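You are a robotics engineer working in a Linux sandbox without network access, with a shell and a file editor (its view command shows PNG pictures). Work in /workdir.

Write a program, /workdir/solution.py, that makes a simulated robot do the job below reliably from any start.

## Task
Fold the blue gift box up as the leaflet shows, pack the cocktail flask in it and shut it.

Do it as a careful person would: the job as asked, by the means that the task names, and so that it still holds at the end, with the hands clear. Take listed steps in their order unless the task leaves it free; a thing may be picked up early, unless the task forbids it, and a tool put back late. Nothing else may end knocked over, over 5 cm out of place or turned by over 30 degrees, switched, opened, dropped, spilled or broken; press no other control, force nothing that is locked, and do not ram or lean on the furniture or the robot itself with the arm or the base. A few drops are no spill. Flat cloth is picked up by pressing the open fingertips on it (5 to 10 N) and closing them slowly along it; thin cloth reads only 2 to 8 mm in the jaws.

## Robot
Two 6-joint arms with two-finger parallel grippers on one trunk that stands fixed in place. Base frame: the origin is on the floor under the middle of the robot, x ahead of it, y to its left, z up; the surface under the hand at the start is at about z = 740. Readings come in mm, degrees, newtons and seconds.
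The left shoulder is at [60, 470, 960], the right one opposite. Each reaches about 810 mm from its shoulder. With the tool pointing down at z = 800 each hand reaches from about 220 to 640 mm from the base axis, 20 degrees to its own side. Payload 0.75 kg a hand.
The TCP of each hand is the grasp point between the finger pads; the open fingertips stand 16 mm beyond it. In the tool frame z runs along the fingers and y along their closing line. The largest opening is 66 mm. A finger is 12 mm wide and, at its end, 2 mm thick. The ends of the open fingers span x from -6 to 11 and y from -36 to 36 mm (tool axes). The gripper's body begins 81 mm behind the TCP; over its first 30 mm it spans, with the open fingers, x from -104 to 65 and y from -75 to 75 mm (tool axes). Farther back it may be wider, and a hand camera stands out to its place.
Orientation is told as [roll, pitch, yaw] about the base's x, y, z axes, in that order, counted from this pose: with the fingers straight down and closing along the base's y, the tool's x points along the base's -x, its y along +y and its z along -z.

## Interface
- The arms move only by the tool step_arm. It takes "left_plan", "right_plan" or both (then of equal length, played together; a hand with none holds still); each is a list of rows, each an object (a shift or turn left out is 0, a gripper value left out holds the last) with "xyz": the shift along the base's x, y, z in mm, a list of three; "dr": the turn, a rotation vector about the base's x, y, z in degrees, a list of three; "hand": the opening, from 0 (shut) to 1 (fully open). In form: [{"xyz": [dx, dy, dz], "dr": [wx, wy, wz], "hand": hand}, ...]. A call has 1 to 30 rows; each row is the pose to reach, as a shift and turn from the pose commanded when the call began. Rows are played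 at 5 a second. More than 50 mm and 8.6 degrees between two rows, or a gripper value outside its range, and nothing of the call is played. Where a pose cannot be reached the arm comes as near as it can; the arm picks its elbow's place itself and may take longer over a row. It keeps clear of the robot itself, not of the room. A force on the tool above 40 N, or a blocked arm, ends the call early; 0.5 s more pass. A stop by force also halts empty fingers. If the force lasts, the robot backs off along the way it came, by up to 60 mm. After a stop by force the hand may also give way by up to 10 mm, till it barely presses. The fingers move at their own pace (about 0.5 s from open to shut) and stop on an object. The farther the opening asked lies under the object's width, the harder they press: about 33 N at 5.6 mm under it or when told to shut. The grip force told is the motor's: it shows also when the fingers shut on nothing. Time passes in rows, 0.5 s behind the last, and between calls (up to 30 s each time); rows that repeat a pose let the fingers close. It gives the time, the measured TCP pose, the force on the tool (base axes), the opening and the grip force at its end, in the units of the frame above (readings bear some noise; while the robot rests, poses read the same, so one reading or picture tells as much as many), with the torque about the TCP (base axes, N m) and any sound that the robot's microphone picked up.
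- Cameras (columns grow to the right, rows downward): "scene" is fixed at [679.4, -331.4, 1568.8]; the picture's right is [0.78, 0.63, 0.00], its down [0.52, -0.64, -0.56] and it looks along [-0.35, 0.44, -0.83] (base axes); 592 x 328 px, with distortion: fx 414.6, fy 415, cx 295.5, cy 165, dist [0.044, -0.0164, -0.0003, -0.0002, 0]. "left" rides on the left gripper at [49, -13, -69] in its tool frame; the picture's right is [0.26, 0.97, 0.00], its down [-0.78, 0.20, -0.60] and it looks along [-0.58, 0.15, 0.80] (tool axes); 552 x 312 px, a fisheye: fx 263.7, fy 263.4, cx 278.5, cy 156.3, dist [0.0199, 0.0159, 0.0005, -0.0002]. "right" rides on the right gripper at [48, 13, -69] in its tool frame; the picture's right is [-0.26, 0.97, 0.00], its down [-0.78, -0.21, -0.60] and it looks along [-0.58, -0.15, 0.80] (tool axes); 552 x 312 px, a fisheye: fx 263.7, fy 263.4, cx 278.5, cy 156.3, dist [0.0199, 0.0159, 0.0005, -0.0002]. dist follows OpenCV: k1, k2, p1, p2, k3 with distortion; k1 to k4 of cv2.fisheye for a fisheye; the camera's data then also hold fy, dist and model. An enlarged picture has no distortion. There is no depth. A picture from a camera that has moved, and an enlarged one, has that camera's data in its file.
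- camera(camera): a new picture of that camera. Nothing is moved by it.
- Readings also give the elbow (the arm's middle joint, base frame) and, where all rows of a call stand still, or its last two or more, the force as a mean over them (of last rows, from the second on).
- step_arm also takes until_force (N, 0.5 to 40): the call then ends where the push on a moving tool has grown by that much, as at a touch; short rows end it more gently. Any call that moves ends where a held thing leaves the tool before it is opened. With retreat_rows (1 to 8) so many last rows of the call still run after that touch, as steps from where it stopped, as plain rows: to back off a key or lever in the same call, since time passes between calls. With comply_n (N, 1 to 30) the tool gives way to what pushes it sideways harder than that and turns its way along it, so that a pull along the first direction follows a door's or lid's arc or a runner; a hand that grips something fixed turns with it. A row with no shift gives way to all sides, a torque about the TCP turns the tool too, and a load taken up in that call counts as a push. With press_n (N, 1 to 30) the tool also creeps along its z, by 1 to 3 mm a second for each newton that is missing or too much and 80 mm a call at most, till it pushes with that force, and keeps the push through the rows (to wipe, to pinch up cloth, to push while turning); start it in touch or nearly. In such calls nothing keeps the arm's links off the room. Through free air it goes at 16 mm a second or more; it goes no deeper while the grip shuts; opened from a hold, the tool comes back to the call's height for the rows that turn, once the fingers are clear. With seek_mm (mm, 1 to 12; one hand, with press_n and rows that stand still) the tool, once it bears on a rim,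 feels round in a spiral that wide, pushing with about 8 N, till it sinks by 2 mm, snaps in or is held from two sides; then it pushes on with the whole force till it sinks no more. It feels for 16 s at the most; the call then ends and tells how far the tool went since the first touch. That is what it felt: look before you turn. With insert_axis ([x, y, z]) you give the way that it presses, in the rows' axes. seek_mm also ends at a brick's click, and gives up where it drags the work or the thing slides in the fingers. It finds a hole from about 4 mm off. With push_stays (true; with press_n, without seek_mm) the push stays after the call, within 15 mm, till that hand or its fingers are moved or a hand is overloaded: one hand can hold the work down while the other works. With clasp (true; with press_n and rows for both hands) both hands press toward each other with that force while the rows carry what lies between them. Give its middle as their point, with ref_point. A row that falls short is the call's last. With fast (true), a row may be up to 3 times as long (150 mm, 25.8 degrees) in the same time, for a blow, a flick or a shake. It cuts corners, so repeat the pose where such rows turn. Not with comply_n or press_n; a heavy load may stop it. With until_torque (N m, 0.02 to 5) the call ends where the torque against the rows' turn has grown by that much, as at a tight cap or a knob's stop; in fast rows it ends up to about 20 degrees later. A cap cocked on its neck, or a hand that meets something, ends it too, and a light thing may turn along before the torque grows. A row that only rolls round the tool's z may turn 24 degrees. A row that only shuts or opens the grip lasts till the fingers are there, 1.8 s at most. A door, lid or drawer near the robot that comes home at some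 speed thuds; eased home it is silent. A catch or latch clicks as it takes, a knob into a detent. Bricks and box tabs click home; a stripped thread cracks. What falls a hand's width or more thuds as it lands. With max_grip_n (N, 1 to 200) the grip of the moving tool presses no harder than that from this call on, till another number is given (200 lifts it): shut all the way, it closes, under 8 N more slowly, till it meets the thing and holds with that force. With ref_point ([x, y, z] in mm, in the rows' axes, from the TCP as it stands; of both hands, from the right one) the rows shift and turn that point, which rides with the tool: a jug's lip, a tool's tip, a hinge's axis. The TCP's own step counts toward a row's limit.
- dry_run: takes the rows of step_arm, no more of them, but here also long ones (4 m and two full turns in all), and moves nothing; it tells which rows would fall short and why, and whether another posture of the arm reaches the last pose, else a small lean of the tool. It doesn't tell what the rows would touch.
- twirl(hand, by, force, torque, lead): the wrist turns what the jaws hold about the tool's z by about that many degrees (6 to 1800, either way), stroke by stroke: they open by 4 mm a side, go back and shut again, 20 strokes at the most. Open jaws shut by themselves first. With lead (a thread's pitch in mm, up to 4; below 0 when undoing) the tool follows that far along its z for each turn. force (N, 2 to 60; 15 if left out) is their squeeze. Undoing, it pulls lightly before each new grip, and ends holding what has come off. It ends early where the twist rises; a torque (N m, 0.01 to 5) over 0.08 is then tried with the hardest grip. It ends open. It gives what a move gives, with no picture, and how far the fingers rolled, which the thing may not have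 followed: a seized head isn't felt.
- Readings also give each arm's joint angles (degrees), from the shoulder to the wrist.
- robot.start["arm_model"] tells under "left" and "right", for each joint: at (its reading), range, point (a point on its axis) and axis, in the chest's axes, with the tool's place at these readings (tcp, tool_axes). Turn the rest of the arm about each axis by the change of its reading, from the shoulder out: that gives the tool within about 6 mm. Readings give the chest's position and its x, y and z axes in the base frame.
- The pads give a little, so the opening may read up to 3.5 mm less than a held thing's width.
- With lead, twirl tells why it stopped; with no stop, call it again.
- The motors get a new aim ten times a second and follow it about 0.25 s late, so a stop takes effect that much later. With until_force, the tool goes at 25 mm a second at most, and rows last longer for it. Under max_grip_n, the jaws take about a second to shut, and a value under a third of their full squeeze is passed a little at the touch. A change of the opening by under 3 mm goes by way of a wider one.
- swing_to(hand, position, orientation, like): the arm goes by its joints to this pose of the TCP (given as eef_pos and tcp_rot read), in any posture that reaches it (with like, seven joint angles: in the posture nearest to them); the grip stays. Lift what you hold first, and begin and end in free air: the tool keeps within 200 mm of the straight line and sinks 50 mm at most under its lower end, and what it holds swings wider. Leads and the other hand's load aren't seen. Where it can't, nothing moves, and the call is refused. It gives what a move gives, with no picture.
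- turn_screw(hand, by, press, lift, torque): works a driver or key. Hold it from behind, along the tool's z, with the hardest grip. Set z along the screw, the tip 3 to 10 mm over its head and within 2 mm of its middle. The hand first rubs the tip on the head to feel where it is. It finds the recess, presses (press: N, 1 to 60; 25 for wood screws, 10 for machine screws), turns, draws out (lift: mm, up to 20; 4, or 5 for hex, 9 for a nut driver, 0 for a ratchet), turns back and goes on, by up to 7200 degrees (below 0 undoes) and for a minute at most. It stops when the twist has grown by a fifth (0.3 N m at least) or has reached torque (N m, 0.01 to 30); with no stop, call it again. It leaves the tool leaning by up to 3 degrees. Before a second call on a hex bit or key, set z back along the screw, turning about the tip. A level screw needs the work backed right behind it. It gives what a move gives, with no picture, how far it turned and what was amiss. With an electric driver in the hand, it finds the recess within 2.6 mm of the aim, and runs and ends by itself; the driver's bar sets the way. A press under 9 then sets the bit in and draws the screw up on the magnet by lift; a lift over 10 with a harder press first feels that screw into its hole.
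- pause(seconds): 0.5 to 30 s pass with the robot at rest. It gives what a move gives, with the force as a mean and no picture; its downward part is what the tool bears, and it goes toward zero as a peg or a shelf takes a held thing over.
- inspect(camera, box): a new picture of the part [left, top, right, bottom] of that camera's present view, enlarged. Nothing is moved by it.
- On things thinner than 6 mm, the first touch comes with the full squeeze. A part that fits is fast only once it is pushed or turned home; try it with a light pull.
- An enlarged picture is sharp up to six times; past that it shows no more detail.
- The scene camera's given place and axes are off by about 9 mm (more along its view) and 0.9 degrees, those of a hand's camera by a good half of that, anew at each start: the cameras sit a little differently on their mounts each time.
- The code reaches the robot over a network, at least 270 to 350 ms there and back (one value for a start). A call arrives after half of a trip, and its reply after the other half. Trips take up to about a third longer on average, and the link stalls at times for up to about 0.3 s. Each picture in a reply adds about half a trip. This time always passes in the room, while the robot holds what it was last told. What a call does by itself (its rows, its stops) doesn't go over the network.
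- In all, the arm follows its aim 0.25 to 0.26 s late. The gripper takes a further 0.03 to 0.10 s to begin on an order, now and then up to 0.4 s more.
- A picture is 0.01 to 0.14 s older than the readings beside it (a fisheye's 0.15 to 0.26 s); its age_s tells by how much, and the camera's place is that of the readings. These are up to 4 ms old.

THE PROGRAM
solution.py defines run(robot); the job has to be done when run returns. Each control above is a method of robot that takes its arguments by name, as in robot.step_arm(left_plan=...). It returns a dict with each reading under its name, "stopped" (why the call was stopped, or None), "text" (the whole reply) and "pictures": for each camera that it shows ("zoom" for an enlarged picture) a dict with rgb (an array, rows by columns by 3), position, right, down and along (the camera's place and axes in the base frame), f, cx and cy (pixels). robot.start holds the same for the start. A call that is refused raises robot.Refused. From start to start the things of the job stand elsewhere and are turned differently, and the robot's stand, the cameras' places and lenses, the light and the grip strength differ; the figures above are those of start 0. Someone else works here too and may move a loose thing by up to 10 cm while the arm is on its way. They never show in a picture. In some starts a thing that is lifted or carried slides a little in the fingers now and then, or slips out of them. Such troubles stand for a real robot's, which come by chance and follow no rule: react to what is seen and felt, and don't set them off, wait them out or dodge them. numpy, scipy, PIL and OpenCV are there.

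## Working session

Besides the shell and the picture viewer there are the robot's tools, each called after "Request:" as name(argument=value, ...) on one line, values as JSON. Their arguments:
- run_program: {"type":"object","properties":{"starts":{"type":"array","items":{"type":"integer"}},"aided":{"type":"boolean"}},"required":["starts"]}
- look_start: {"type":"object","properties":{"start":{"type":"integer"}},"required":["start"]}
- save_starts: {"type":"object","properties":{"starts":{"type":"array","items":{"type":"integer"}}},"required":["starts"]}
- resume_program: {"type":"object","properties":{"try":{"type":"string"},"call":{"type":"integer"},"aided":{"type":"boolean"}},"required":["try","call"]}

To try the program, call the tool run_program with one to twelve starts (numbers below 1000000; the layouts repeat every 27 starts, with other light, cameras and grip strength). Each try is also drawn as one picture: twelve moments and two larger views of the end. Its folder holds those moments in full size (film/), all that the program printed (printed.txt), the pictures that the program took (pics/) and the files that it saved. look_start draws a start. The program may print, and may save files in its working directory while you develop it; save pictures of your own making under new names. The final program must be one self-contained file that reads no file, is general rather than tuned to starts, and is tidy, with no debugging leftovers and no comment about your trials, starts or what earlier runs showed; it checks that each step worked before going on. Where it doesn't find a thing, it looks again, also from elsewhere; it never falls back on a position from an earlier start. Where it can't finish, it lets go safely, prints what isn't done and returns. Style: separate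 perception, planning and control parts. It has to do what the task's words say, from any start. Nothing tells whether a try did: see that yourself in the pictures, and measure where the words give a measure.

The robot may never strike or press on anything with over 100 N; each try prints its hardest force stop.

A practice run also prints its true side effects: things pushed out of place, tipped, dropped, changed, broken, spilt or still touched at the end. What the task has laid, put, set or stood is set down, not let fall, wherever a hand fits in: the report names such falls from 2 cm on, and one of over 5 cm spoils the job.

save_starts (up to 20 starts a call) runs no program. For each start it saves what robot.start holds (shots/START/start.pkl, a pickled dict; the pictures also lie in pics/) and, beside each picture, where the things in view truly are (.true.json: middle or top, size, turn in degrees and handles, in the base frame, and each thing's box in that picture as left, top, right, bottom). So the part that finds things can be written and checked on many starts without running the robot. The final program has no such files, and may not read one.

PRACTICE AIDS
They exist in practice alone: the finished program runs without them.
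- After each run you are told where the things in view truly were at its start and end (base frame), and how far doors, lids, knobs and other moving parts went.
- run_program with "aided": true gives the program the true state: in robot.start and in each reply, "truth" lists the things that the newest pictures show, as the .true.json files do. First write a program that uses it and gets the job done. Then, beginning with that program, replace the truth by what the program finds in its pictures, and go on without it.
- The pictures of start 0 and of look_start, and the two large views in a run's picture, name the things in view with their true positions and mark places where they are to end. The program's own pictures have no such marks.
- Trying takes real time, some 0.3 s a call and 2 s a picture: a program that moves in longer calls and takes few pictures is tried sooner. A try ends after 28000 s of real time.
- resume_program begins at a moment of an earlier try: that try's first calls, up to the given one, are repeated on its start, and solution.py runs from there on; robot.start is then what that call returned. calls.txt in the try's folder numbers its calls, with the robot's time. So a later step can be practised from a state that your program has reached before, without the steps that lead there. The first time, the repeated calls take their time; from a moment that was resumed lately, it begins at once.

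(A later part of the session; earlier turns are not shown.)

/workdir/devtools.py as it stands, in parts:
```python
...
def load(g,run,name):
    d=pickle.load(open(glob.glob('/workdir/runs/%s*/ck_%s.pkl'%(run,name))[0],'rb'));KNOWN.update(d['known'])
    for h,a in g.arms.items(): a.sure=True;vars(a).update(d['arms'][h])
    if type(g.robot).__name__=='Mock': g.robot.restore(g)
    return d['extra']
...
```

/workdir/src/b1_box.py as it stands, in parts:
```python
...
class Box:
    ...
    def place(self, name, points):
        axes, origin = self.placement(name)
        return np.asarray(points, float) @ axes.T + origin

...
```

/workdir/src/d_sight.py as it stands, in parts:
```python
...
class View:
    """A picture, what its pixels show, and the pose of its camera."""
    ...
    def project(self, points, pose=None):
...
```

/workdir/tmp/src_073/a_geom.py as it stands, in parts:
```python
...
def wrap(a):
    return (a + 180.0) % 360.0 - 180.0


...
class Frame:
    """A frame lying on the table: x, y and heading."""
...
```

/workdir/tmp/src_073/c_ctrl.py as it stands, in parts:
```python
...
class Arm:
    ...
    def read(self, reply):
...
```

```bash
cd /workdir && sed -n 300,600p src/e_job.py; cat devtools.py mock.py dev.py solution.py
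```

```text
        """Take the flask across its width and lay it in the box, the hand leaning away from the lid."""
        things = self.raised(without=[name for name in PANELS if "lid" not in name and "tuck" not in name])
        options = [(pick_plan(flask, lean, flip), pack_plan(self.box, lean, flip, heading))
                   for lean, heading in ((-20, 90), (20, -90), (-30, 90), (30, -90)) for flip in (0, 180)]
        other = self.arms[OTHER[hand]].shape.points
        rooms = [min(plan_room(hand, pick, self.raised(), 12), plan_room(hand, pack, other, 12),
                     plan_room(hand, pack[:1], things, 12)) for pick, pack in options]
        self.note("flask %s" % np.round(rooms))
        pick, pack = options[int(np.argmax(rooms))]
        self.run(hand, pick)
        self.run(hand, pack)

    def fold_wing(self, hand, peak=170.0):
        """Push a wing of the lid round with the fingertips, well past the right angle."""
        arm, wings = self.arms[hand], [Wing(self.box, hand, *option) for option in product((46, 40, 52), (180, 0))]
        plans = [wing.plan(peak) for wing in wings]
        plan, _ = self.choose(hand, plans, self.raised(without=[hand + " lid wing"]), enough=2)
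        wing, force = wings[[p is plan for p in plans].index(True)], 2.0
        self.run(hand, plan[:2])
        for angle in np.linspace(12, peak, 8):
            way, normal = wing.on(angle, force), wing.normal(angle)
            self.run(hand, [("wing %d %.1f" % (angle, force), [way])], go=False)
            force = np.clip(force + 0.8 * (way.tip - arm.tip) @ normal * arm.stiffness(normal), 2.0, 6.0 if angle < 110 else 3.5)
        self.run(hand, plan[3:], go=False)

    def fold_tuck(self, hand):
        plans = [tuck_plan(self.box, hand, slant, -1) for slant in (18, 24, 12, 30)]
        self.run(hand, *self.choose(hand, plans, self.raised(without=["tuck flap", "lid"])))

    def take_side(self, hand, target):
        """Grip a finished side wall from above and put the box in its place."""
        things = self.raised(without=[name for name in PANELS if name.startswith(hand) and "wing" not in name])
        plans = [side_grip_plan(self.box, hand, *option) for option in product((-25, -31, -19), (180, 0))]
        self.run(hand, *self.choose(hand, plans, things))
        self.attach(hand)
        self.carry_box(target)

    def at_corner(self, hand, maker):
        plans = [maker(Corner(self.box, hand, slant)) for slant in (15, 20, 10, 25)]
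        things = self.raised(without=[name for name in PANELS if "lid" in name or "tuck" in name or "front" in name])
        self.run(hand, *self.choose(hand, plans, things))

    def attach(self, hand):
        self.held = hand, self.box.frame.local(self.arms[hand].tip), self.box.frame.axes.T @ self.arms[hand].pose[1]


def plan_room(hand, plan, things, enough=10.0, bend=1):
    return clearance(hand, [way for _, ways in plan if isinstance(ways, list) for way in ways], things, bend, enough)


EAR_GRIP = 18.0
WALL_TURNS = (0, 20, 40, 60, 80, 90, 100, 110, 120, 130, 140, 170)
EAR_TURNS = {"back": (55, 39, 29, 17, 4, -10, -28, -45, -58, -66, -72, -74),
             "front": (50, 40, 30, 22, 10, 0, -12, -25, -26, -28, -32, -36)}


def ear_grip(box, wall, angle, reach=EAR_GRIP, back=0.0, below=0.0, **more):
    """The left hand's pose on the left ear of a wall that is folded by this angle."""
    ear, sx = "left %s ear" % wall, 1 if wall == "back" else -1
    axes, origin = box.changed({wall + " wall": angle, ear: np.interp(angle, WALL_TURNS, EAR_TURNS[wall])}).placement(ear)
    z = -vec(sx * sind(30), cosd(30), 0)
    tip = vec(sx * 84.5, 85 + reach, CARD / 2 - below) - back * z
    return Way(axes @ tip + origin, axes @ tool_axes(z, y=-sx * UP), **more)


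def grip_ear_plan(box, wall):
    return [("start", [ear_grip(box, wall, 0, back=45, below=5, gap=50 if wall == "back" else 45)]),
            ("near", [ear_grip(box, wall, 0, back=32, below=5)]), ("near", [ear_grip(box, wall, 0, back=24, below=4)]),
            ("in", [ear_grip(box, wall, 0, back=9, below=3)]),
            ("gripped", [ear_grip(box, wall, 0, back=4, gap=16, rows=2), ear_grip(box, wall, 0, gap=0, rows=4)])]


def ear_plan(box, hand, wall, axes, peak):
    s, inward, frame = SIDE[hand], 1 if wall == "front" else -1, box.frame
    slant = 16 * cosd(box.angles[wall + " wall"])

    def way(x, y, z=17.0, **more):
        return Way(frame(inward * (x - slant - 51.5), s * (85 + y), z), axes, 0, **more)

    def on_ear(angle, **more):
        c, n = cosd(angle), sind(angle)
        push = (1.2 + angle / 120) * frame.dir(inward * c, -s * n, -0.6 * (angle > 60))
        return way(34 * n - 5 * c, 34 * c + 5 * n, push=push, **more)

    behind = min(box.angles["%s %s ear" % (hand, wall)], 0)
    start, end = way(-22 + 44 * sind(behind), 35 * cosd(behind)), way(30, 28)
    return [("start", [Way(start.tip - 45 * axes[:, 2], axes, 0)]), ("near", [start]),
            ("half", [way(-6 + 34 * sind(behind), 34 * cosd(behind)), way(-6, 36), way(8, 37)] + [on_ear(a) for a in (40, 55, 70)]),
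            ("in", [on_ear(a) for a in np.linspace(80, peak, 7)]),
            ("held", [on_ear(peak, rest=True, rows=20)]),
            ("off", [on_ear(a) for a in (peak - 20, 100)] + [end, Way(end.tip - 45 * axes[:, 2], axes, 0)])]


def front_grip(frame, hand, angle, lean, azimuth, back=0.0, **more):
    """The pose of a hand that holds the front wall, which stands at this angle, on its own side."""
    axes = frame.axes @ turn((0, angle - 90, 0)) @ stance(Frame(0, 0, 0), 0, SIDE[hand] * lean, azimuth)
    tip = Box(frame, {"front wall": angle}).place("front wall", (-79.5, SIDE[hand] * 45, CARD / 2))
    return Way(tip - back * axes[:, 2], axes, **more)


def panel_grip(box, name, x, y, slant, flip, back=0.0, **more):
    """A grip across a panel at (x, y) of the flat blank, the hand coming from the lid's end and from that side."""
    axes, origin = box.placement(name)
    z = -vec(cosd(slant), np.sign(y) * sind(slant), 0)
    return Way(axes @ (vec(x, y, CARD / 2) - back * z) + origin, axes @ tool_axes(z, y=flip * UP), **more)


def draw_plan(box, hand, slant, flip):
    def way(angle, **more):
        return panel_grip(box.changed({"back wall": angle}), "lid", 170, SIDE[hand] * 80, slant, flip, **more)

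    now = box.angles["back wall"]
    return [("start", [way(now, back=70, gap=40)]), ("near", [way(now)]), ("gripped", 0),
            ("drawn", [way(86, rows=3), way(93, push=-3 * UP, rows=2), way(92, push=-10 * UP, rows=3)])]


def side_grip_plan(box, hand, lean, azimuth):
    tip, axes = box.frame(-12, SIDE[hand] * 85, 29), stance(box.frame, lean, 0, azimuth)
    return [("start", [Way(tip - 65 * axes[:, 2], axes, 30)]), ("near", [Way(tip, axes, 30)]), ("gripped", 0)]


FLASK_GRIP = -10.0


def pick_plan(flask, lean, flip):
    def way(z, gap=None):
        return Way(flask(FLASK_GRIP, 0, z), stance(flask, lean, 0, flip), gap)

    return [("start", [way(70, MAX_GAP)]), ("near", [way(30)]), ("down", [way(8)]), ("gripped", 0), ("up", [way(90)])]


def pack_plan(box, lean, flip, heading):
    level = stance(Frame(0, 0, heading), lean, 0, flip)

    def way(x, z, tilt, **more):
        return Way(box.frame(x, FLASK_GRIP * sind(heading), z), box.frame.axes @ turn((0, -tilt, 0)) @ level, **more)

    return [("start", [way(-25, 95, 18)]), ("near", [way(-10, 72, 18)]), ("in", [way(-2, 50, 16), way(2, 34, 13)]),
            ("down", [way(4, 17, 10, rows=3)]), ("free", 59),
            ("out", [way(3, 34, 12), way(0, 52, 16), way(-10, 72, 18), way(-35, 110, 18)])]


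class Wing:
    """The ways of a hand that pushes a wing of the lid round."""

    def __init__(self, box, hand, lean, azimuth):
        self.frame, self.side, self.lean, self.azimuth = box.frame, SIDE[hand], lean, azimuth
        self.now, self.hinge = (box.frame.local(b.place("lid", (148, self.side * 77.3, CARD / 2)))
                                for b in (box, box.changed({"back wall": 91, "lid": 2})))

    def way(self, x, y, angle, back=0.0, **more):
        axes = stance(self.frame, np.interp(angle, (0, 150), (6, -32)), self.side * self.lean, self.azimuth)
        return Way(self.frame(self.hinge + vec(-x, self.side * y, 0)) - back * axes[:, 2], axes, 0, **more)

    def normal(self, angle):
        return self.frame.dir(-cosd(angle), -self.side * sind(angle), 0)

    def on(self, angle, force, **more):
        c, n, reach = cosd(angle), sind(angle), np.interp(angle, (12, 50), (23, 29))
        return self.way(reach * n - 5 * c + 6 * min(c, 0), reach * c + 5 * n, angle, push=force * self.normal(angle), **more)

    def plan(self, peak):
        behind = self.hinge[0] - self.now[0] - 20
        return [("start", [self.way(behind, 24, 0, back=45)]), ("near", [self.way(behind, 24, 0)]),
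                ("round", [self.on(a, 3) for a in np.linspace(12, peak, 8)]),
                ("held", [self.on(peak, 2.5, rest=True, rows=20)]),
                ("off", [self.on(a, 1) for a in (peak - 20, 110)] + [self.way(30, 22, 90), self.way(30, 22, 90, back=45)])]


def tuck_plan(box, hand, slant, flip, peak=108.0):
    def way(state, **more):
        return panel_grip(state, "tuck flap", 216, SIDE[hand] * 12, slant, flip, **more)

    def folded(tuck, force, **more):
        return way(box.changed({"back wall": 91, "lid": -1 - tuck / 15, "tuck flap": tuck}), push=-force * UP, **more)

    return [("start", [way(box, back=80, gap=44)]), ("near", [way(box)]), ("gripped", 0),
            ("half", [way(box, push=-5 * UP, rows=2)] + [folded(a, 9) for a in (0, 15, 30, 45, 60)]),
            ("folded", [folded(a, 9) for a in np.linspace(72, peak, 4)] + [folded(peak, 9, rows=8)]),
            ("back", [folded(90, 9), folded(72, 5), folded(56, 0)]), ("free", 26), ("off", [folded(56, 0, back=60)])]


class Corner:
    """The ways of a hand whose fingers straddle the crease between the lid and its tuck flap."""

    def __init__(self, box, hand, slant):
        self.box, self.side, self.slant = box, SIDE[hand], slant

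    def state(self, lid, tuck):
        return self.box.changed({"back wall": 91, "lid": lid - 1, "tuck flap": tuck})

    def way(self, point, lean, span, finger, back=0.0, **more):
        """The rear (1) or the front (-1) fingertip is at the point."""
        frame = self.box.frame
        axes = frame.axes @ turn((0, lean, 0)) @ tool_axes(-vec(0, self.side * sind(self.slant), cosd(self.slant)), y=vec(1, 0, 0))
        edge_of_tip = 5.5 * sind(self.slant) * frame.dir(sind(lean), 0, cosd(lean))
        return Way(point - finger * axes[:, 1] * span / 2 + edge_of_tip - back * axes[:, 2], axes, **more)

    def on_tuck(self, state, reach, lean, span, **more):
        return self.way(state.place("tuck flap", (202 + reach, 0, -0.5)), lean, span, -1, **more)

    def on_lid(self, state, reach, lean, span, **more):
        return self.way(state.place("lid", (202 - reach, 0, -0.5)), lean, span, 1, **more)

    def plan(self, tuck=104.0, reach=37.0):
        ends = [self.state(0, tuck).place(name, (202 + d, 0, -0.5)) for name, d in (("lid", 2 - reach), ("tuck flap", reach))]
        chord = self.box.frame.axes.T @ (ends[0] - ends[1])
        span, slope = np.linalg.norm(chord), np.degrees(np.arctan2(-chord[2], chord[0]))

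        def pushed(lid, angle, force):
            return self.on_tuck(self.state(lid, angle), reach, slope - 22, span, push=-force * UP)

        def gripped(lid):
            return self.on_tuck(self.state(lid, tuck), reach, slope - lid, span, push=-2 * UP)

        def pressed(lid, lean, force, **more):
            return self.on_lid(self.state(lid, 0), reach - 2, lean, span, push=-force * UP, **more)

        rest = self.box.angles["tuck flap"]
        return [("start", [self.on_tuck(self.box, reach, slope - 22, span, back=45, gap=span)]),
                ("near", [self.on_tuck(self.box, reach, slope - 22, span, back=6)]),
                ("down", [pushed(1, rest + 6, 1), pushed(6, 75, 2), pushed(12, 88, 3)]),
                ("down", [pushed(18, 98, 3.5), pushed(22, tuck, 3.5)]),
                ("leaning", [gripped(a) for a in (30, 38)]),
                ("leaning", [gripped(a) for a in (46, 54)]),
                ("entering", [gripped(a) for a in (59, 63)]),
                ("entered", [gripped(a) for a in (67, 71)]),
                ("loose", [pressed(74, -18, 4), pressed(78, -2, 5)]),
                ("shut", [pressed(84, 8, 6), pressed(90, 10, 9, rows=3)]),
                ("held", [pressed(90, 10, 9, rest=True, rows=28)]),
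                ("off", [pressed(87, 10, 0, rows=3), pressed(87, 10, 0, back=70)])]


class SideFlap:
    """The ways of a hand that works on a side flap."""

    def __init__(self, box, hand, x, lean_x, azimuth):
        self.box, self.hand, self.x, self.lean_x, self.azimuth = box, hand, x, lean_x, azimuth

    def on(self, rise, bend, curl, reach):
        """A point on the inner wall's outer face, for given angles of the flap's three creases."""
        names = [self.hand + " " + part for part in ("outer wall", "wall top", "inner wall")]
        box = self.box.changed(dict(zip(names, (rise, bend, curl))))
        return box.place(names[2], (self.x, SIDE[self.hand] * (146.1 + reach), -0.5))

    def at(self, y, z):
        return self.box.frame(self.x, SIDE[self.hand] * y, z)

    def way(self, point, lean, span, finger, push=(0, 0), **more):
        """The outer (1) or the inner (-1) fingertip is at the point."""
        s, frame = SIDE[self.hand], self.box.frame
        axes = frame.axes @ turn((-s * lean, 0, 0)) @ stance(Frame(0, 0, 0), self.lean_x * (1 - lean / 80), 0, self.azimuth)
        across = axes[:, 1] * np.sign(axes[:, 1] @ frame.dir(0, s, 0))
        return Way(point - finger * across * span / 2, axes, span, frame.dir(0, s * push[0], push[1]), **more)

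    def raising(self):
        way, on, at = self.way, self.on, self.at
        return [("start", [way(at(235, 60), 52, 66, 1)]),
                ("near", [way(at(212, 12), 52, 66, 1)]),
                ("under", [way(at(168, 10), 52, 66, 1)]),
                ("lift", [way(on(a, 2, 2, 22), 52, 66, 1, rows=3) for a in (10, 18)]),
                ("half", [way(on(a, 3, 3, 24), 50, 66, 1, (-1, 1)) for a in (28, 38, 50)]),
                ("up", [way(on(a, 5, 4, 26), 46, 66, 1, (-2, 0)) for a in (64, 78, 90)]),
                ("curl", [way(on(91, b, 10, 26), 44, 66, 1, (-5, -1)) for b in (15, 28, 42)]),
                ("curl", [way(on(91, 56, c, 25), 40, 66, 1, (-3, -3)) for c in (14, 30, 45)]),
                ("wait", [way(on(91, 56, 45, 25), 40, 66, 1, (-2, -3), rest=True, rows=8)]),
                ("loose", [way(on(*a, 26), 46, 66, 1) for a in ((85, 40, 28), (65, 28, 20), (40, 22, 14))]),
                ("away", [way(at(190, 90), 48, 66, 1)])]

    def rolling(self):
        way, on, at = self.way, self.on, self.at
        return [("start", [way(at(185, 90), 40, 26, -1)]),
                ("near", [way(at(160, 50), 38, 26, -1)]),
                ("up again", [way(on(a, b, c, 10), 36, 26, -1, (-2, 0))
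                              for a, b, c in ((40, 28, 22), (55, 30, 24), (70, 32, 26), (82, 34, 28), (91, 36, 30))]),
                ("bend", [way(on(91, 52, 34, 11), 26, 26, -1, (-3, -7))]),
                ("bend", [way(on(90, 70, 36, 12), 16, 26, -1, (-2, -9))]),
                ("bend", [way(on(90, 86, 38, 16), 8, 26, -1, (-1, -7))]),
                ("down", [way(at(91, 38), 3, 26, 1, (0, -5), rows=2)]),
                ("down", [way(at(91, 27), 0, 26, 1, (0, -3), rows=2)]),
                ("low", [way(at(92, 16), 0, 26, 1, rows=3)])]
CAL={25:([-0.33,0.92,-0.94,3.01,2.11,-2.1],[-0.95,-0.3,0.15,3.73,-0.64,3.24]),9:([1.22,-0.17,0.11,-4.5,-0.7,2.25],[-1.37,-0.16,-0.67,3.49,2.33,-0.33]),21:([0.62,0.06,0.02,-1.69,0.17,3.87],[0.77,0.01,-0.09,-1.29,-0.48,2.37])}
def setcal(g,s):
    for h,o in zip(HANDS,CAL[s]): g.arms[h].offset=np.radians(o);g.arms[h].restart(g.arms[h].command)
def tangles(r): return {t['name'][14:]:t['now'] for t in r.get('truth',[]) if 'now' in t}
def tbox(r):
    for t in r.get('truth',[]):
        if t['name']=='blue gift box': return t
def tframe(r):
    t=tbox(r);return Frame(*t['centre'][:2],t['yaw']+90)
def short(r):
    t=tbox(r)
    return ' '.join(''.join(w[0] for w in k.split())+'=%.0f'%v for k,v in sorted({**KNOWN,**tangles(r)}.items()) if abs(v)>1.5)+(' box %.0f %.0f %.0f h%.0f t%.0f'%(*t['centre'],t['yaw']+90,t['tilt']) if t else '')
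def log(g,h,B,tag=''):
    a=g.arms[h];L=g.reply
    print(tag,h[0],B.local(a.tip),'e',B.local(a.tip)-B.local(a.goal[0]),'F',(a.force@B.axes).round(),'g%.0f'%a.gap,short(L),*[l for l in L['text'].split('\n') if 'sound' in l or 'heard' in l or 'short' in l],L['stopped'] or '')
def zoom(g,P,size=120):
    c=SCENE[0];d=np.array(P)-c['position'];z=d@c['along'];u=c['cx']+c['f']*(d@c['right'])/z;v=c['cy']+c['f']*(d@c['down'])/z
    w=size/z*c['f'];hh=w*328/592
    u=np.clip(u,w,592-w);v=np.clip(v,hh,328-hh)
    return g.call('inspect',camera='scene',box=[int(u-w),int(v-hh),int(u+w),int(v+hh)])
SCENE=[None]
LOG=[]
def rec(g):
    open('texts.txt','a').write('%s\n'%[l for l in g.reply['text'].split('\n') if not l.startswith(('left_','right_','chest'))][:6])
    for h,a in g.arms.items(): LOG.append(dict(h=h,q=a.q.copy(),qc=a.q_command.copy(),qg=a.q_goal.copy(),F=np.array(g.reply[h+'_ft_force']),T=np.array(g.reply[h+'_torque']),t=g.reply.get('t',0)))
    pickle.dump(LOG,open('log.pkl','wb'))

_move=Rig.play
def _rmove(g,*a,**k):
    r=_move(g,*a,**k)
    if r: rec(g)
    return r
Rig.play=_rmove

MID={'base':(0,0),'back wall':(77,0),'front wall':(-76.8,0),'lid':(152.3,0),'tuck flap':(224.3,0)}
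for _n,_s in SIDE.items():
    for _k,_v in{'back ear':(75.6,107.15),'front ear':(-75.7,107.15),'inner wall':(0,170.9),'lid wing':(153.4,95.25),'outer wall':(0,114.05),'wall top':(0,142.9)}.items(): MID[_n+' '+_k]=(_v[0],_s*_v[1])
KNOWN={}
def tbx(r):
    KNOWN.update(tangles(r));F=tframe(r);T={t['name'][14:] or 'base':t['centre'] for t in r['truth'] if t['name'].startswith('blue') and 'centre' in t}
    b0=Box(Frame(0,0,0),KNOWN);ks=[k for k in T if k in MID]
    a=np.array([b0.place(k,(*MID[k],1.5))[:2] for k in ks]);b=np.array([T[k][:2] for k in ks],float)
    if len(ks)<4: return Box(F,KNOWN)
    th=np.angle(((b-b.mean(0))@[1,1j]*np.conj((a-a.mean(0))@[1,1j])).sum())
    return Box(Frame(*(b.mean(0)-rot_z(th)[:2,:2]@a.mean(0)),np.degrees(th)),KNOWN)
import os
JOB=[]
def save(g,name,extra=None):
    if isinstance(extra,Way): extra=(extra.tip,extra.axes)
    if JOB: extra=JOB[0].held,extra
    pickle.dump(dict(t=g.reply.get('t',0),arms={h:vars(a) for h,a in g.arms.items()},known=KNOWN,extra=extra),open('ck_%s.pkl'%name,'wb'));print('== %s t=%.1f'%(name,g.reply.get('t',0)))
def load(g,run,name):
    d=pickle.load(open(glob.glob('/workdir/runs/%s*/ck_%s.pkl'%(run,name))[0],'rb'));KNOWN.update(d['known'])
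    for h,a in g.arms.items(): a.sure=True;vars(a).update(d['arms'][h])
    if type(g.robot).__name__=='Mock': g.robot.restore(g)
    return d['extra']
LAST=[];LONG={''.join(w[0] for w in k.split()):k for k in PANELS}
def _look(j): j.box=tbx(j.rig.reply)
def _note(j,t,h=None):
    g=j.rig;r=g.reply;F=tbx(r).frame if tbox(r) else j.box.frame;s=''
    if h: A=g.arms[h];s='%s e%s %.1f F%s g%.1f'%(F.local(A.tip),F.local(A.tip)-F.local(A.goal[0]),np.linalg.norm(turn_of(A.pose[1]@A.goal[1].T)),(A.force@F.axes).round(),A.gap);s+=' Q%s'%np.degrees(A.q-A.q_goal).round() if np.abs(A.q-A.q_goal).max()>.1 else ''
    now=short(r).split();ch=[w for w in now[:-6] if w not in LAST]+[w.split('=')[0]+'=0' for w in LAST if '=' in w and w.split('=')[0] not in [v.split('=')[0] for v in now] and abs(KNOWN.get(LONG.get(w.split('=')[0]),9))<=1]+(now[-6:] if now[-6:]!=LAST[-6:] else []);LAST[:]=now
    print(t,s,*ch,r['stopped'] or '',*[l for l in r['text'].split('\n') if 'sound' in l or 'heard' in l or 'short' in l])
Job.look=_look;Job.note=_note
def calls(run,name):
    t=pickle.load(open(glob.glob('/workdir/runs/%s*/ck_%s.pkl'%(run,name))[0],'rb'))['t']
    return [l for l in open(glob.glob('/workdir/runs/%s*/calls.txt'%run)[0]) if abs(float(l.split()[1])-t)<.2]
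def resume(robot,run,name,st=9):
    j=Job(robot);JOB[:]=[j];j.held,j.extra=load(j.rig,run,name) or (None,None);SCENE[0]=pickle.load(open('/workdir/shots/%d/start.pkl'%st,'rb'))['pictures']['scene'];j.look();return j
L,R='left','right'
def expect(j,p,ang={}):
    r=j.rig.robot
    if type(r).__name__=='Mock': r.setbox(p or j.box.frame.params(),ang);j.rig.reply=r.reply()
    j.look()
def tflask(r):
    for t in r.get('truth',[]):
        if t['name']=='cocktail flask': return Frame(*t['centre'][:2],t['yaw'])
def begin(robot,st):
    j=Job(robot);JOB[:]=[j];setcal(j.rig,st);SCENE[0]=robot.start['pictures']['scene'];j.look();return j
def moveto(j,P,hand=L,spot=(0,186),st=[(0,0,90),(0,0,-90)],tol=6):
    for i in range(2):
        if np.abs((j.box.frame.params()-P)*(1,1,2)).max()<tol: break
        j.slide(hand,Frame(*P),spot,st);expect(j,P);j.note('moved')
def why(hand,plan,box,other=None,bend=1,lim=6):
    q=None
    for name,ways in plan:
        for w in ways if isinstance(ways,list) else []:
            q=posture(hand,w.tip,w.axes,bend) if q is None else inverse(hand,w.tip,w.axes,q)
            if q is None: print(name,'unreachable');continue
            sh=Shape(hand,q,w.gap or 0);d={''.join(x[0] for x in k.split()):sh.distance(box.points([k])) for k in PANELS}
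            d['rob']=sh.distance_to_robot()-10;d['j']=joint_room(q)+3
            if other: d['arm']=sh.distance_to_arm(other)
            print(name,{k:round(v) for k,v in d.items() if v<lim})
# offline kinematic stand-in for the robot: python3 mock.py START [file]
import sys,pickle,json,os,copy,runpy
exec(open('/workdir/dev.py').read())
class Mock:
    class Refused(Exception): pass
    def __init__(s,st,grip=None):
        d='/workdir/shots/%d/'%(st%27);s.start=pickle.load(open(d+'start.pkl','rb'))
        s.start['truth']=json.load(open(d+'pics/000_scene.true.json'))['things']
        s.a={h:Arm(h) for h in HANDS};s.t=0;s.n=0;s.trace=[]
        for a in s.a.values(): a.read(s.start);a.restart();a.hand_cmd=1
    def reply(s):
        r={'stopped':None,'text':'','t':s.t,'truth':s.start['truth'],'pictures':{}};s.n+=1
        for h,a in s.a.items():
            p,R=forward(h,a.q);q=np.degrees(a.q);q[[0,3,5]]*=-SIDE[h]
            r.update({h+'_eef_pos':p-16*R[:,2],h+'_tcp_rot':to_rpy(R),h+'_joint angles':np.insert(q,2,0),h+'_finger_gap':a.gap,h+'_ft_force':np.zeros(3),h+'_torque':np.zeros(3),h+'_finger_force':0})
        return r
    def go(s,a,p,R,near=None):
        q=inverse(a.hand,p,R,a.q if near is None else near)
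        if q is None: print('MOCK: out of reach',a.hand,p);return
        q=q-a.sag(q);a.q=q-np.clip(q-a.q,-FRICTION,FRICTION)
    def step_arm(s,left_plan=None,right_plan=None,**k):
        n=len(left_plan or right_plan);assert n<=30
        last={h:(np.zeros(3),np.eye(3)) for h in HANDS};base={h:s.a[h].command for h in HANDS}
        for i in range(n):
            for h,pl in zip(HANDS,(left_plan,right_plan)):
                if not pl: continue
                a=s.a[h];r=pl[i];d=np.array(r.get('xyz',(0.,0,0)));T=turn(r.get('dr',(0,0,0)));m=3 if k.get('fast') else 1
                if np.linalg.norm(d-last[h][0])>50*m or np.linalg.norm(turn_of(T@last[h][1].T))>8.6*m: raise s.Refused('row too long %s %d'%(h,i))
                last[h]=d,T;R=T@base[h][1];p=base[h][0]-16*base[h][1][:,2]+d+16*R[:,2]
                s.go(a,p,R);a.command=p,R
                if 'hand' in r:a.gap=66*r['hand']
            s.trace.append((s.n,{h:(a.q.copy(),a.gap) for h,a in s.a.items()}))
        s.t+=.2*n+.9;return s.reply()
    def swing_to(s,hand,position,orientation,like):
        a=s.a[hand];R=from_rpy(orientation);p=np.array(position)+16*R[:,2];q=np.radians(np.delete(like,2));q[[0,3,5]]*=-SIDE[hand]
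        s.go(a,p,R,q);a.command=p,R;s.t+=2;return s.reply()
    def restore(s,g):
        for h,a in g.arms.items(): vars(s.a[h]).update(copy.deepcopy(vars(a)))
        if os.path.exists('/workdir/tmp/mockbox.txt'): s.setbox(*eval(open('/workdir/tmp/mockbox.txt').read()))
        g.reply=s.reply()
    def setbox(s,p,ang={}):
        s.ang={**getattr(s,'ang',{}),**ang};s.start['truth']=[dict(name='blue gift box',centre=[p[0],p[1],741],yaw=p[2]-90,tilt=0)]+[dict(name='blue gift box '+k,now=v) for k,v in s.ang.items()]
    def pause(s,seconds): s.t+=seconds;return s.reply()
    def camera(s,camera,**k):
        r=s.reply();r['pictures']={camera:s.start['pictures'][camera],'zoom':s.start['pictures'][camera]};return r
    inspect=camera
if __name__=='__main__':
    st=int(sys.argv[1]);d='/tmp/mock_start%d'%st;os.makedirs(d,exist_ok=True);os.chdir(d)
    m=Mock(st);runpy.run_path(sys.argv[2] if len(sys.argv)>2 else '/workdir/solution.py')['run'](m);print('MOCK done: %d calls %.0f s'%(m.n,m.t))
import sys,pickle,glob
for _f in sorted(glob.glob('/workdir/src/*.py')): exec(compile(open(_f).read(),_f,'exec'))
np.set_printoptions(suppress=True,precision=1,linewidth=200)
exec(compile(open('/workdir/devtools.py').read(),'/workdir/devtools.py','exec'))
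exec(open('/workdir/dev.py').read())
def locked(h): return {h+' outer wall':90,h+' wall top':85,h+' inner wall':95,h+' front ear':90,h+' back ear':90,'back wall':87,'front wall':87}
def run(robot):
    j=resume(robot,'068','tuck');g=j.rig;P=(410,55,5)
    expect(j,P,{**locked(L),**locked(R),'tuck flap':55})
    if type(robot).__name__=='Mock': why(L,Corner(j.box,L,15).plan(),j.box.changed({'lid':90,'tuck flap':90}),lim=8)
    j.at_corner(L,Corner.plan);g.call('pause',seconds=10);j.note('end');zoom(g,j.box.frame(0,0,40),150)
```

```bash
cd /workdir && ls runs | tail -20 && ls runs/073* runs/073*/pics | head -40; cat tmp/v2.py; cat tmp/maps.py | head -60; python3 - <<'E'
import json
print(json.dumps(json.load(open('/workdir/shots/9/pics/000_scene.true.json')))[:3000])
E
```

```text
054_start9
055_start9
056_start9
057_start9
058_start9
059_start9
060_start9
061_start9
062_start9
063_start9
064_start9
065_start9
066_start9
067_start9
068_start9
069_start9
070_start9
071_start9
072_start9
073_start9
runs/073_start9:
calls.txt
film
film.png
log.pkl
pics
printed.txt
solution.py
texts.txt

runs/073_start9/pics:
335_zoom.json
335_zoom.png
exec(open('dev.py').read())
import time,json
def shot(h,L,pic):
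    a=Arm(h);a.read(L);return Shot(h,pic,a)
for st in (25,9,21):
    out,pics,start=pickle.load(open('runs/008_start%d/id.pkl'%st,'rb'))
    S=[shot(h,o[2],p) for h,o,p in pics];sc=Shot('scene',start['pictures']['scene'])
    T=tbx(start);t=time.time()
    b=search_box([sc.view]+[shot(h,start,start['pictures'][h]).view for h in HANDS],Box(Frame(350,100,0)),(200,250,180))
    print(st,T.frame.params(),b.frame.params(),time.time()-t)
    ref=None
    for sub in (S,S[:7]+S[14:21],S[7:14]+S[21:],S[:5]+S[14:19]):
        t=time.time();m,bb,E=calibrate(sub+[sc],b);ref=ref or m
        er=[np.std([np.linalg.norm(forward(h,s.q+m.offset(h))[0]-forward(h,s.q+ref.offset(h))[0]) for s in S if s.camera==h])+np.mean([np.linalg.norm(forward(h,s.q+m.offset(h))[0]-forward(h,s.q+ref.offset(h))[0]) for s in S if s.camera==h]) for h in HANDS]
        print(' ',bb.frame.params()-T.frame.params(),m.numbers[:6],m.numbers[12:18],m.numbers[24:],np.round(er,1),'%.1fs'%(time.time()-t),min(e.agreeing/(e.known+1) for e in E),np.std(np.concatenate([e.misses(bb) for e in E])).round(2))
    print(CAL[st])
import sys;sys.path.insert(0,'.')
from vis0 import *
ims=[]
for s in range(27):
    d=pickle.load(open(f'shots/{s}/start.pkl','rb'));c=d['pictures']['scene']
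    S=.27;gx=np.arange(900,0,-1/S);gy=np.arange(650,-500,-1/S);GX,GY=np.meshgrid(gx,gy,indexing='ij')
    uv=proj(c,(np.dstack([GX,GY,GX*0+740])-c['position'])@camR(c)).astype('f4')
    im=cv2.remap(c['rgb'][...,::-1].copy(),uv[...,0],uv[...,1],cv2.INTER_LINEAR);im=cv2.convertScaleAbs(im,alpha=1.3)
    px=lambda x,y:(int((650-y)*S),int((900-x)*S))
    for y in(470,-470): cv2.circle(im,px(60,y),int(600*S),(0,0,255),1)
    cv2.drawMarker(im,px(350,0),(0,255,255),0,8);cv2.line(im,px(180,600),px(180,-500),(255,255,255),1)
    cv2.putText(im,str(s),(5,20),0,.7,(0,255,255),2);ims.append(im)
ims+=[ims[0]*0]*3
cv2.imwrite('tmp/a.png',np.vstack([np.hstack(ims[i:i+6]) for i in range(0,30,6)]))
{"time_s": 0.0, "things": [{"name": "blue gift box", "centre": [314.0, 98.0, 741.0], "size": [176.0, 103.0, 3.0], "yaw": -86.0, "tilt": 0, "foot_top_z": [740.0, 743.0], "box": [240, 210, 330, 284]}, {"name": "cocktail flask", "centre": [482.0, -138.0, 752.0], "size": [125.0, 52.0, 23.0], "yaw": -127.0, "tilt": 0, "foot_top_z": [740.0, 763.0], "box": [396, 226, 434, 283]}, {"name": "blue gift box inside", "top": [318.0, 98.0, 743.0], "size": [132.0, 76.0], "yaw": -86.0}, {"name": "blue gift box right inner wall", "centre": [324.0, -73.0, 741.0], "handles": [[325.0, -90.0, 741.0]], "moves": "turns", "axis": [-1.0, -0.06, 0.0], "pivot": [323.0, -48.0, 741.0], "now": 0.0, "shut_open": [90.0, 0.0], "box": [325, 265, 370, 313]}, {"name": "blue gift box right wall top", "centre": [322.0, -45.0, 741.0], "moves": "turns", "axis": [-1.0, -0.06, 0.0], "pivot": [322.0, -41.0, 741.0], "now": -0.0, "shut_open": [90.0, 0.0], "box": [322, 264, 351, 299]}, {"name": "blue gift box right outer wall", "centre": [321.0, -16.0, 741.0], "moves": "turns", "axis": [-1.0, -0.06, 0.0], "pivot": [319.0, 10.0, 741.0], "now":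 -0.0, "shut_open": [90.0, 0.0], "box": [301, 250, 350, 299]}, {"name": "blue gift box left outer wall", "centre": [307.0, 212.0, 741.0], "moves": "turns", "axis": [1.0, 0.06, 0.0], "pivot": [308.0, 186.0, 741.0], "now": -0.0, "shut_open": [90.0, 0.0], "box": [223, 199, 270, 239]}, {"name": "blue gift box right back ear", "centre": [396.0, -5.0, 741.0], "handles": [[393.0, -22.0, 741.0]], "moves": "turns", "axis": [-1.0, -0.06, 0.0], "pivot": [396.0, 18.0, 741.0], "now": 0.0, "shut_open": [90.0, 0.0], "box": [330, 234, 355, 259]}, {"name": "blue gift box back wall", "centre": [391.0, 102.0, 741.0], "moves": "turns", "axis": [0.06, -1.0, 0.0], "pivot": [365.0, 101.0, 741.0], "now": -0.0, "shut_open": [90.0, 0.0], "box": [270, 197, 342, 248]}, {"name": "blue gift box left back ear", "centre": [382.0, 209.0, 741.0], "handles": [[377.0, 226.0, 741.0]], "moves": "turns", "axis": [1.0, 0.06, 0.0], "pivot": [386.0, 187.0, 741.0], "now": 0.0, "shut_open": [90.0, 0.0], "box": [258, 192, 283, 209]}, {"name": "blue gift box left wall top", "centre": [305.0, 240.0, 741.0], "moves": "turns", "axis": [1.0, 0.06, 0.0], "pivot": [305.0, 237.0, 741.0], "now": -0.0, "shut_open": [90.0, 0.0], "box": [223, 199, 253, 226]}, {"name": "blue gift box front wall", "centre": [237.0, 93.0, 741.0], "moves": "turns", "axis": [-0.06, 1.0, 0.0], "pivot": [262.0, 95.0, 741.0], "now": 0.0, "shut_open": [90.0, 0.0], "box": [225, 239, 300, 301]}, {"name": "blue gift box left front ear", "centre": [231.0, 200.0, 741.0], "handles": [[234.0, 217.0, 741.0]], "moves": "turns", "axis": [1.0, 0.06, 0.0], "pivot": [231.0, 178.0, 741.0], "now": -0.0, "shut_open": [90.0, 0.0], "box": [215, 230, 240, 255]}, {"name": "blue gift box right front ear", "centre": [245.0, -14.0, 741.0], "handles": [[250.0, -31.0, 741.0]],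 "moves": "turns", "axis": [-1.0, -0.06, 0.0], "pivot": [241.0, 8.0, 741.0], "now": -0
```

View /workdir/start0/pics/000_scene.png

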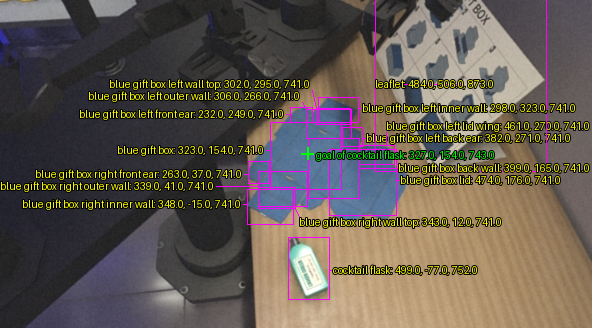

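```bash
cd /workdir && cat > tmp/maps2.py <<'E'
exec(open('dev.py').read())
import json
ims=[]
for s in range(27):
    d=pickle.load(open(f'shots/{s}/start.pkl','rb'));v=View(d['pictures']['scene'])
    T={t['name']:t for t in json.load(open(f'shots/{s}/pics/000_scene.true.json'))['things']}
    S=.27;gx=np.arange(900,0,-1/S);gy=np.arange(700,-450,-1/S);GX,GY=np.meshgrid(gx,gy,indexing='ij')
    uv=v.project(np.dstack([GX,GY,GX*0+740])).astype('f4')
    im=cv2.remap(d['pictures']['scene']['rgb'][...,::-1].copy(),uv[...,0],uv[...,1],cv2.INTER_LINEAR);im=cv2.convertScaleAbs(im,alpha=1.3)
    px=lambda x,y:(int((700-y)*S),int((900-x)*S))
    l=T.get('leaflet');f=T.get('cocktail flask');b=T['blue gift box']
    print(s,'box',b['centre'][:2],wrap(b['yaw']+90),'flask',f and (f['centre'][:2],f['yaw']),'leaf',l and (l['centre'],l['yaw'],l['size']),[k for k in T if not k.startswith(('blue','cock','leaf'))],'cam',v.position)
    if l:
        F=Frame(*l['centre'][:2],l['yaw']);cv2.polylines(im,[np.array([px(*F(a*210,c*96,0)[:2]) for a,c in((1,1),(1,-1),(-1,-1),(-1,1))])],True,(0,0,255),1)
    B=Box(Frame(410,95,-3),{'back wall':85,'front wall':85})
    for k,p in PANELS.items(): cv2.polylines(im,[np.array([px(*q[:2]) for q in B.place(k,p.ring)])],True,(0,255,0),1)
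    cv2.line(im,px(180,700),px(180,-500),(255,255,255),1)
    cv2.putText(im,str(s),(5,20),0,.7,(0,255,255),2);ims.append(im)
ims+=[ims[0]*0]*3
cv2.imwrite('tmp/a.png',np.vstack([np.hstack(ims[i:i+6]) for i in range(0,30,6)]))
E
python3 tmp/maps2.py
```

```text
0 box [323.0, 154.0] 8.0 flask ([499.0, -77.0], 152.0) leaf ([484.0, 506.0, 873.0], -38.0, [420.0, 193.0, 265.0]) [] cam [ 679.4 -331.4 1568.8]
1 box [377.0, 21.0] 27.0 flask ([625.0, -81.0], 167.0) leaf None [] cam [ 687.3 -652.8 1382.2]
2 box [345.0, 110.0] 76.0 flask ([600.0, -119.0], -43.0) leaf ([659.0, 301.0, 873.0], -53.0, [420.0, 193.0, 265.0]) [] cam [ 622.3 -493.1 1493.3]
3 box [307.0, 38.0] 62.0 flask ([610.0, -123.0], 51.0) leaf None [] cam [ 363.1 -267.4 1669.8]
4 box [302.0, 90.0] 26.0 flask ([333.0, -138.0], 9.0) leaf ([648.0, 83.0, 873.0], -109.0, [420.0, 193.0, 265.0]) [] cam [ 123.9  662.8 1390.6]
5 box [441.0, 75.0] 142.0 flask ([349.0, -243.0], 48.0) leaf None [] cam [ 176.2  690.8 1355.9]
6 box [337.0, 106.0] 44.0 flask ([556.0, -93.0], 94.0) leaf ([601.0, 495.0, 873.0], -37.0, [420.0, 193.0, 265.0]) [] cam [ 869.2 -787.1 1609.4]
7 box [268.0, 176.0] 76.0 flask ([581.0, -93.0], 52.0) leaf ([540.0, 413.0, 873.0], -46.0, [420.0, 193.0, 265.0]) [] cam [  826.3 -1284.6  1303.5]
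8 box [328.0, 87.0] -4.0 flask ([546.0, -92.0], -19.0) leaf None [] cam [ 325.4  670.1 1575.5]
9 box [314.0, 98.0] 4.0 flask ([482.0, -138.0], -127.0) leaf None [] cam [ -62.1 -284.6 1582.1]
10 box [313.0, 168.0] 52.0 flask ([553.0, 86.0], 171.0) leaf ([620.0, 385.0, 873.0], -43.0, [420.0, 193.0, 265.0]) [] cam [ 695.2 -601.4 1690.8]
11 box [276.0, 34.0] 42.0 flask ([592.0, 53.0], 150.0) leaf None [] cam [ 636.8 -330.4 1555.4]
12 box [350.0, 83.0] 29.0 flask ([551.0, -80.0], 117.0) leaf None [] cam [ 654.5 -877.6 1587.6]
13 box [295.0, 158.0] 79.0 flask ([593.0, -15.0], -23.0) leaf ([613.0, 318.0, 873.0], -60.0, [420.0, 193.0, 265.0]) [] cam [ 414.2 -605.5 1314.6]
14 box [423.0, 28.0] 66.0 flask ([571.0, -138.0], 176.0) leaf None [] cam [  331.8 -1005.7  1481.7]
15 box [355.0, 112.0] -4.0 flask ([468.0, -98.0], -145.0) leaf None [] cam [ 243.8 -537.5 1409.7]
16 box [351.0, 129.0] 10.0 flask ([499.0, -113.0], -14.0) leaf None [] cam [ 115.2  661.  1427.7]
17 box [354.0, 156.0] 18.0 flask ([636.0, -67.0], 14.0) leaf ([641.0, 371.0, 873.0], -41.0, [420.0, 193.0, 265.0]) [] cam [ 655.3 -892.4 1477.9]
18 box [293.0, 114.0] 19.0 flask ([450.0, -79.0], -98.0) leaf None [] cam [ -97.3  107.9 2017.2]
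19 box [259.0, 261.0] 60.0 flask ([527.0, -45.0], -171.0) leaf ([582.0, 395.0, 873.0], -60.0, [420.0, 193.0, 265.0]) [] cam [ 316.5 -740.2 1594.4]
20 box [274.0, 130.0] 14.0 flask ([482.0, -26.0], 131.0) leaf None [] cam [ 537.1 -528.9 1431.8]
21 box [309.0, 55.0] 16.0 flask ([491.0, -91.0], -29.0) leaf None [] cam [  -0.7   48.5 2034.5]
22 box [362.0, 147.0] -14.0 flask ([416.0, -171.0], -66.0) leaf None [] cam [ 129.9 1228.2 2017.4]
23 box [386.0, 81.0] 70.0 flask ([343.0, -81.0], -53.0) leaf None [] cam [ 131.4  891.4 1359.6]
24 box [271.0, 159.0] 19.0 flask ([505.0, -29.0], -20.0) leaf ([502.0, 543.0, 873.0], -48.0, [420.0, 193.0, 265.0]) [] cam [ 275.7    1.3 1790.7]
25 box [365.0, 58.0] 59.0 flask ([637.0, 93.0], -133.0) leaf ([544.0, 420.0, 873.0], -36.0, [420.0, 193.0, 265.0]) [] cam [ 760.3 -354.6 1454.8]
26 box [336.0, 86.0] 17.0 flask ([500.0, -146.0], -11.0) leaf None [] cam [  95.8 -912.5 1507.3]
```

View /workdir/tmp/a.png

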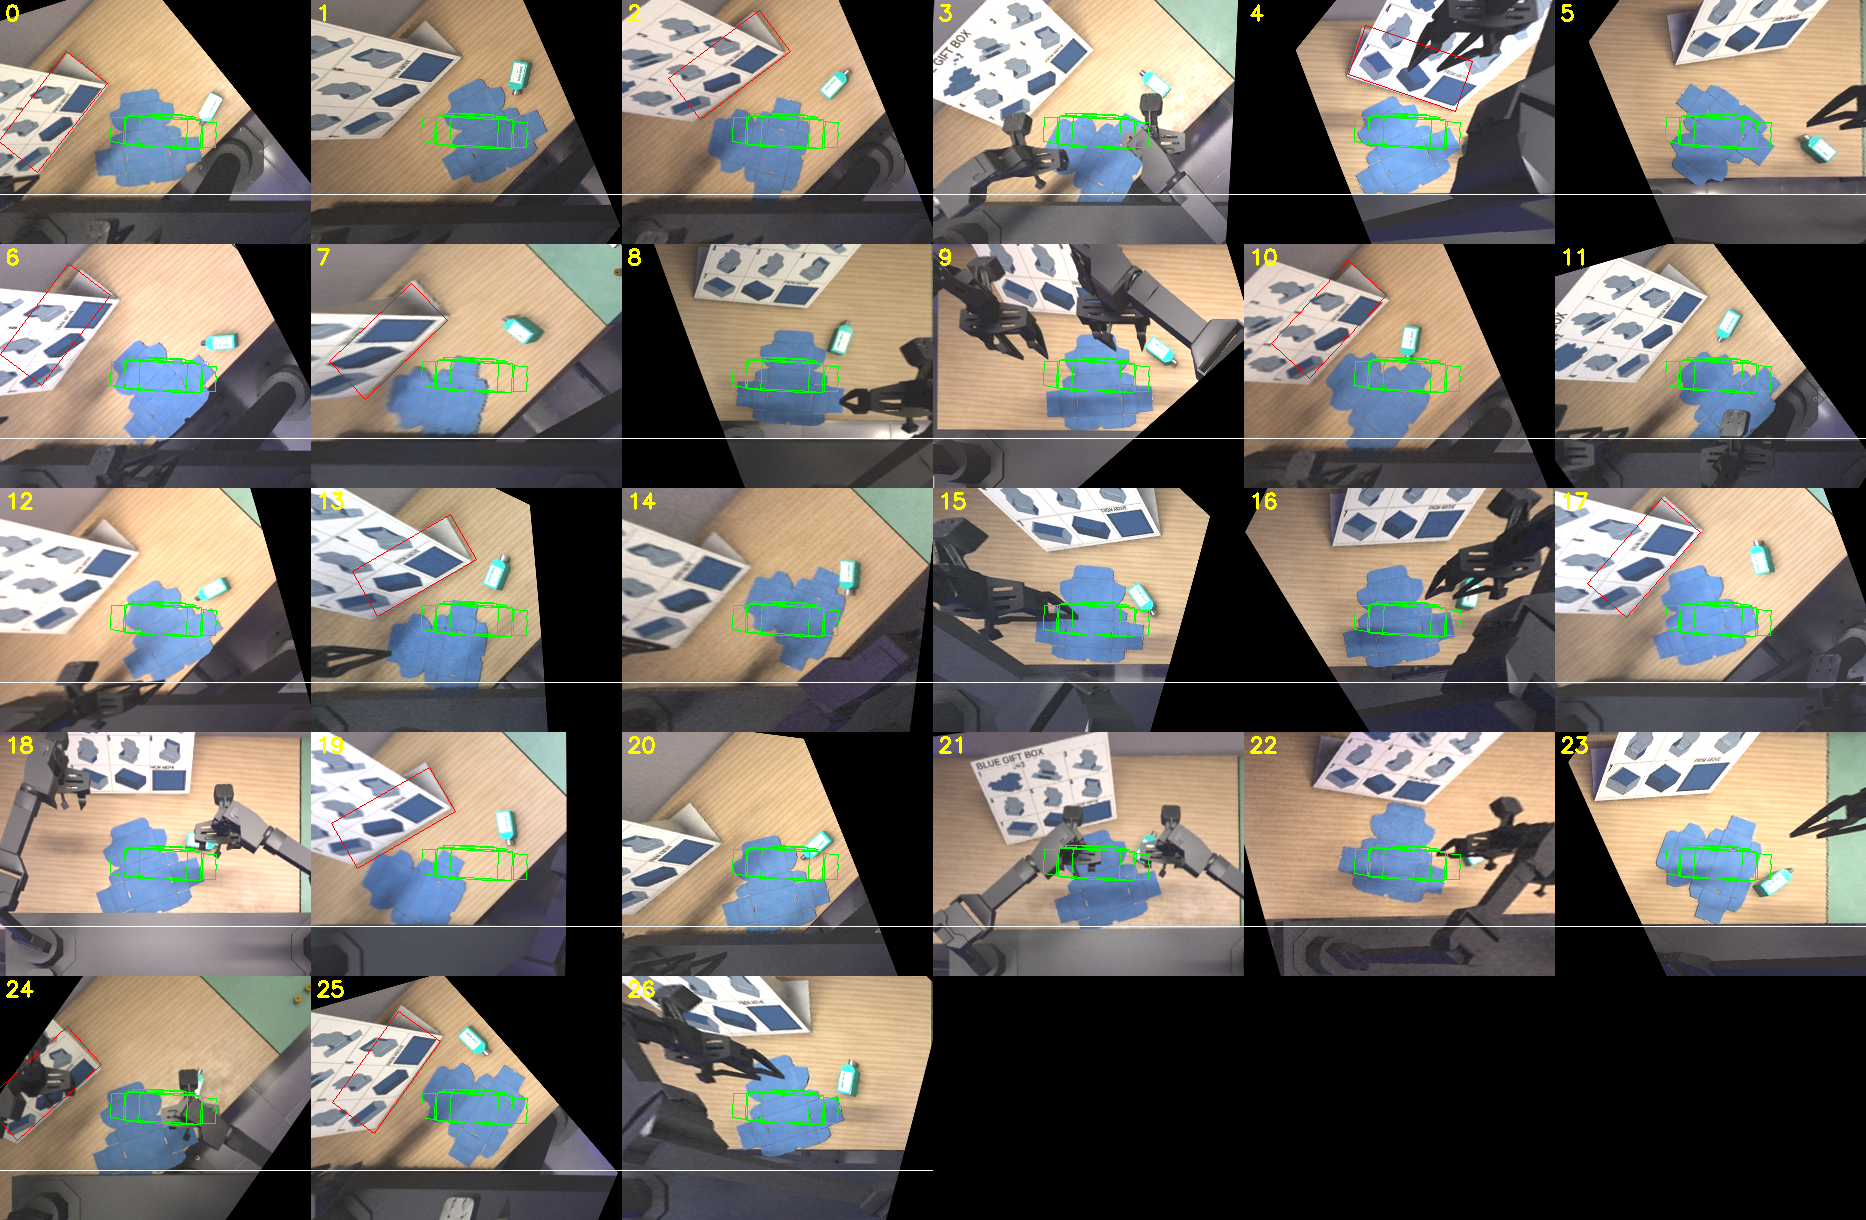

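```bash
cd /workdir && cat > tmp/v3.py <<'E'
exec(open('dev.py').read())
import json
ims=[]
for s in range(27):
    d=pickle.load(open(f'shots/{s}/start.pkl','rb'))
    for c in ('scene','left','right'):
        T={t['name']:t for t in json.load(open(f'shots/{s}/pics/000_{c}.true.json'))['things']}
        f=T.get('cocktail flask')
        if f and 'box' in f and c!='scene':
            l,t,r,b=f['box'];cx,cy=(l+r)//2,(t+b)//2
            im=cv2.getRectSubPix(d['pictures'][c]['rgb'][...,::-1].copy(),(120,120),(cx,cy));ims.append(cv2.resize(im,None,fx=2,fy=2,interpolation=cv2.INTER_CUBIC))
        if 'leaflet' in T and c!='scene': print(s,c,T['leaflet']['centre'],T['leaflet']['yaw'])
print(len(ims));ims=(ims+[ims[0]*0]*12)[:12]
cv2.imwrite('tmp/a.png',np.vstack([np.hstack(ims[i:i+6]) for i in range(0,12,6)]))
E
python3 tmp/v3.py; cat runs/008_start9/solution.py | head -50
```

```text
0 left [484.0, 506.0, 873.0] -38.0
0 right [484.0, 506.0, 873.0] -38.0
2 left [659.0, 301.0, 873.0] -53.0
2 right [659.0, 301.0, 873.0] -53.0
4 left [648.0, 83.0, 873.0] -109.0
4 right [648.0, 83.0, 873.0] -109.0
6 left [601.0, 495.0, 873.0] -37.0
6 right [601.0, 495.0, 873.0] -37.0
7 left [540.0, 413.0, 873.0] -46.0
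7 right [540.0, 413.0, 873.0] -46.0
10 left [620.0, 385.0, 873.0] -43.0
10 right [620.0, 385.0, 873.0] -43.0
13 left [613.0, 318.0, 873.0] -60.0
13 right [613.0, 318.0, 873.0] -60.0
17 left [641.0, 371.0, 873.0] -41.0
17 right [641.0, 371.0, 873.0] -41.0
19 left [582.0, 395.0, 873.0] -60.0
19 right [582.0, 395.0, 873.0] -60.0
24 left [502.0, 543.0, 873.0] -48.0
24 right [502.0, 543.0, 873.0] -48.0
25 left [544.0, 420.0, 873.0] -36.0
25 right [544.0, 420.0, 873.0] -36.0
50
import sys,os
sys.path.insert(0,'/workdir')
from lib0 import *
def run(robot):
    b=Bot(robot);B=boxframe(robot.start);rng=np.random.default_rng(0);out=[];pics=[]
    def rec(tag): out.append((tag,dict(b.cmd),{k:v for k,v in b.last.items() if k not in('pictures','truth','text')},b.last['text']))
    park={'left':(A(250,500,1000),rpy2R([0,0,0])),'right':(A(330,-480,1000),rpy2R([0,0,0]))}
    b.go(left=park['left'],right=park['right'])
    for h,s in(('left',1),('right',-1)):
        for i in range(14):
            P=A(rng.uniform(260,420),rng.uniform(-30,160) if s>0 else rng.uniform(-130,50),rng.uniform(830,920))
            R=rpy2R([-s*rng.uniform(10,45),rng.uniform(-20,15),0])@Rv([0,0,rng.uniform(-60,60)+s*50])
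            b.go(**{h:(P,R,1)},hold=2);rec(h)
            r=b.call('camera',camera=h);pics.append((h,out[-1],r['pictures'][h]))
            for j in range(3):
                d=unit(rng.normal(size=3));w=rng.normal(size=3)*rng.choice([0,1])
                for k in range(3):
                    b.go(**{h:(b.cmd[h][0]+d*rng.uniform(2,8),Rv(w)@b.cmd[h][1])});rec(h)
            b.call('pause',seconds=1);rec(h+' pause')
        b.go(**{h:park[h]})
    pickle.dump((out,pics,{k:v for k,v in robot.start.items()}),open('id.pkl','wb'))
```

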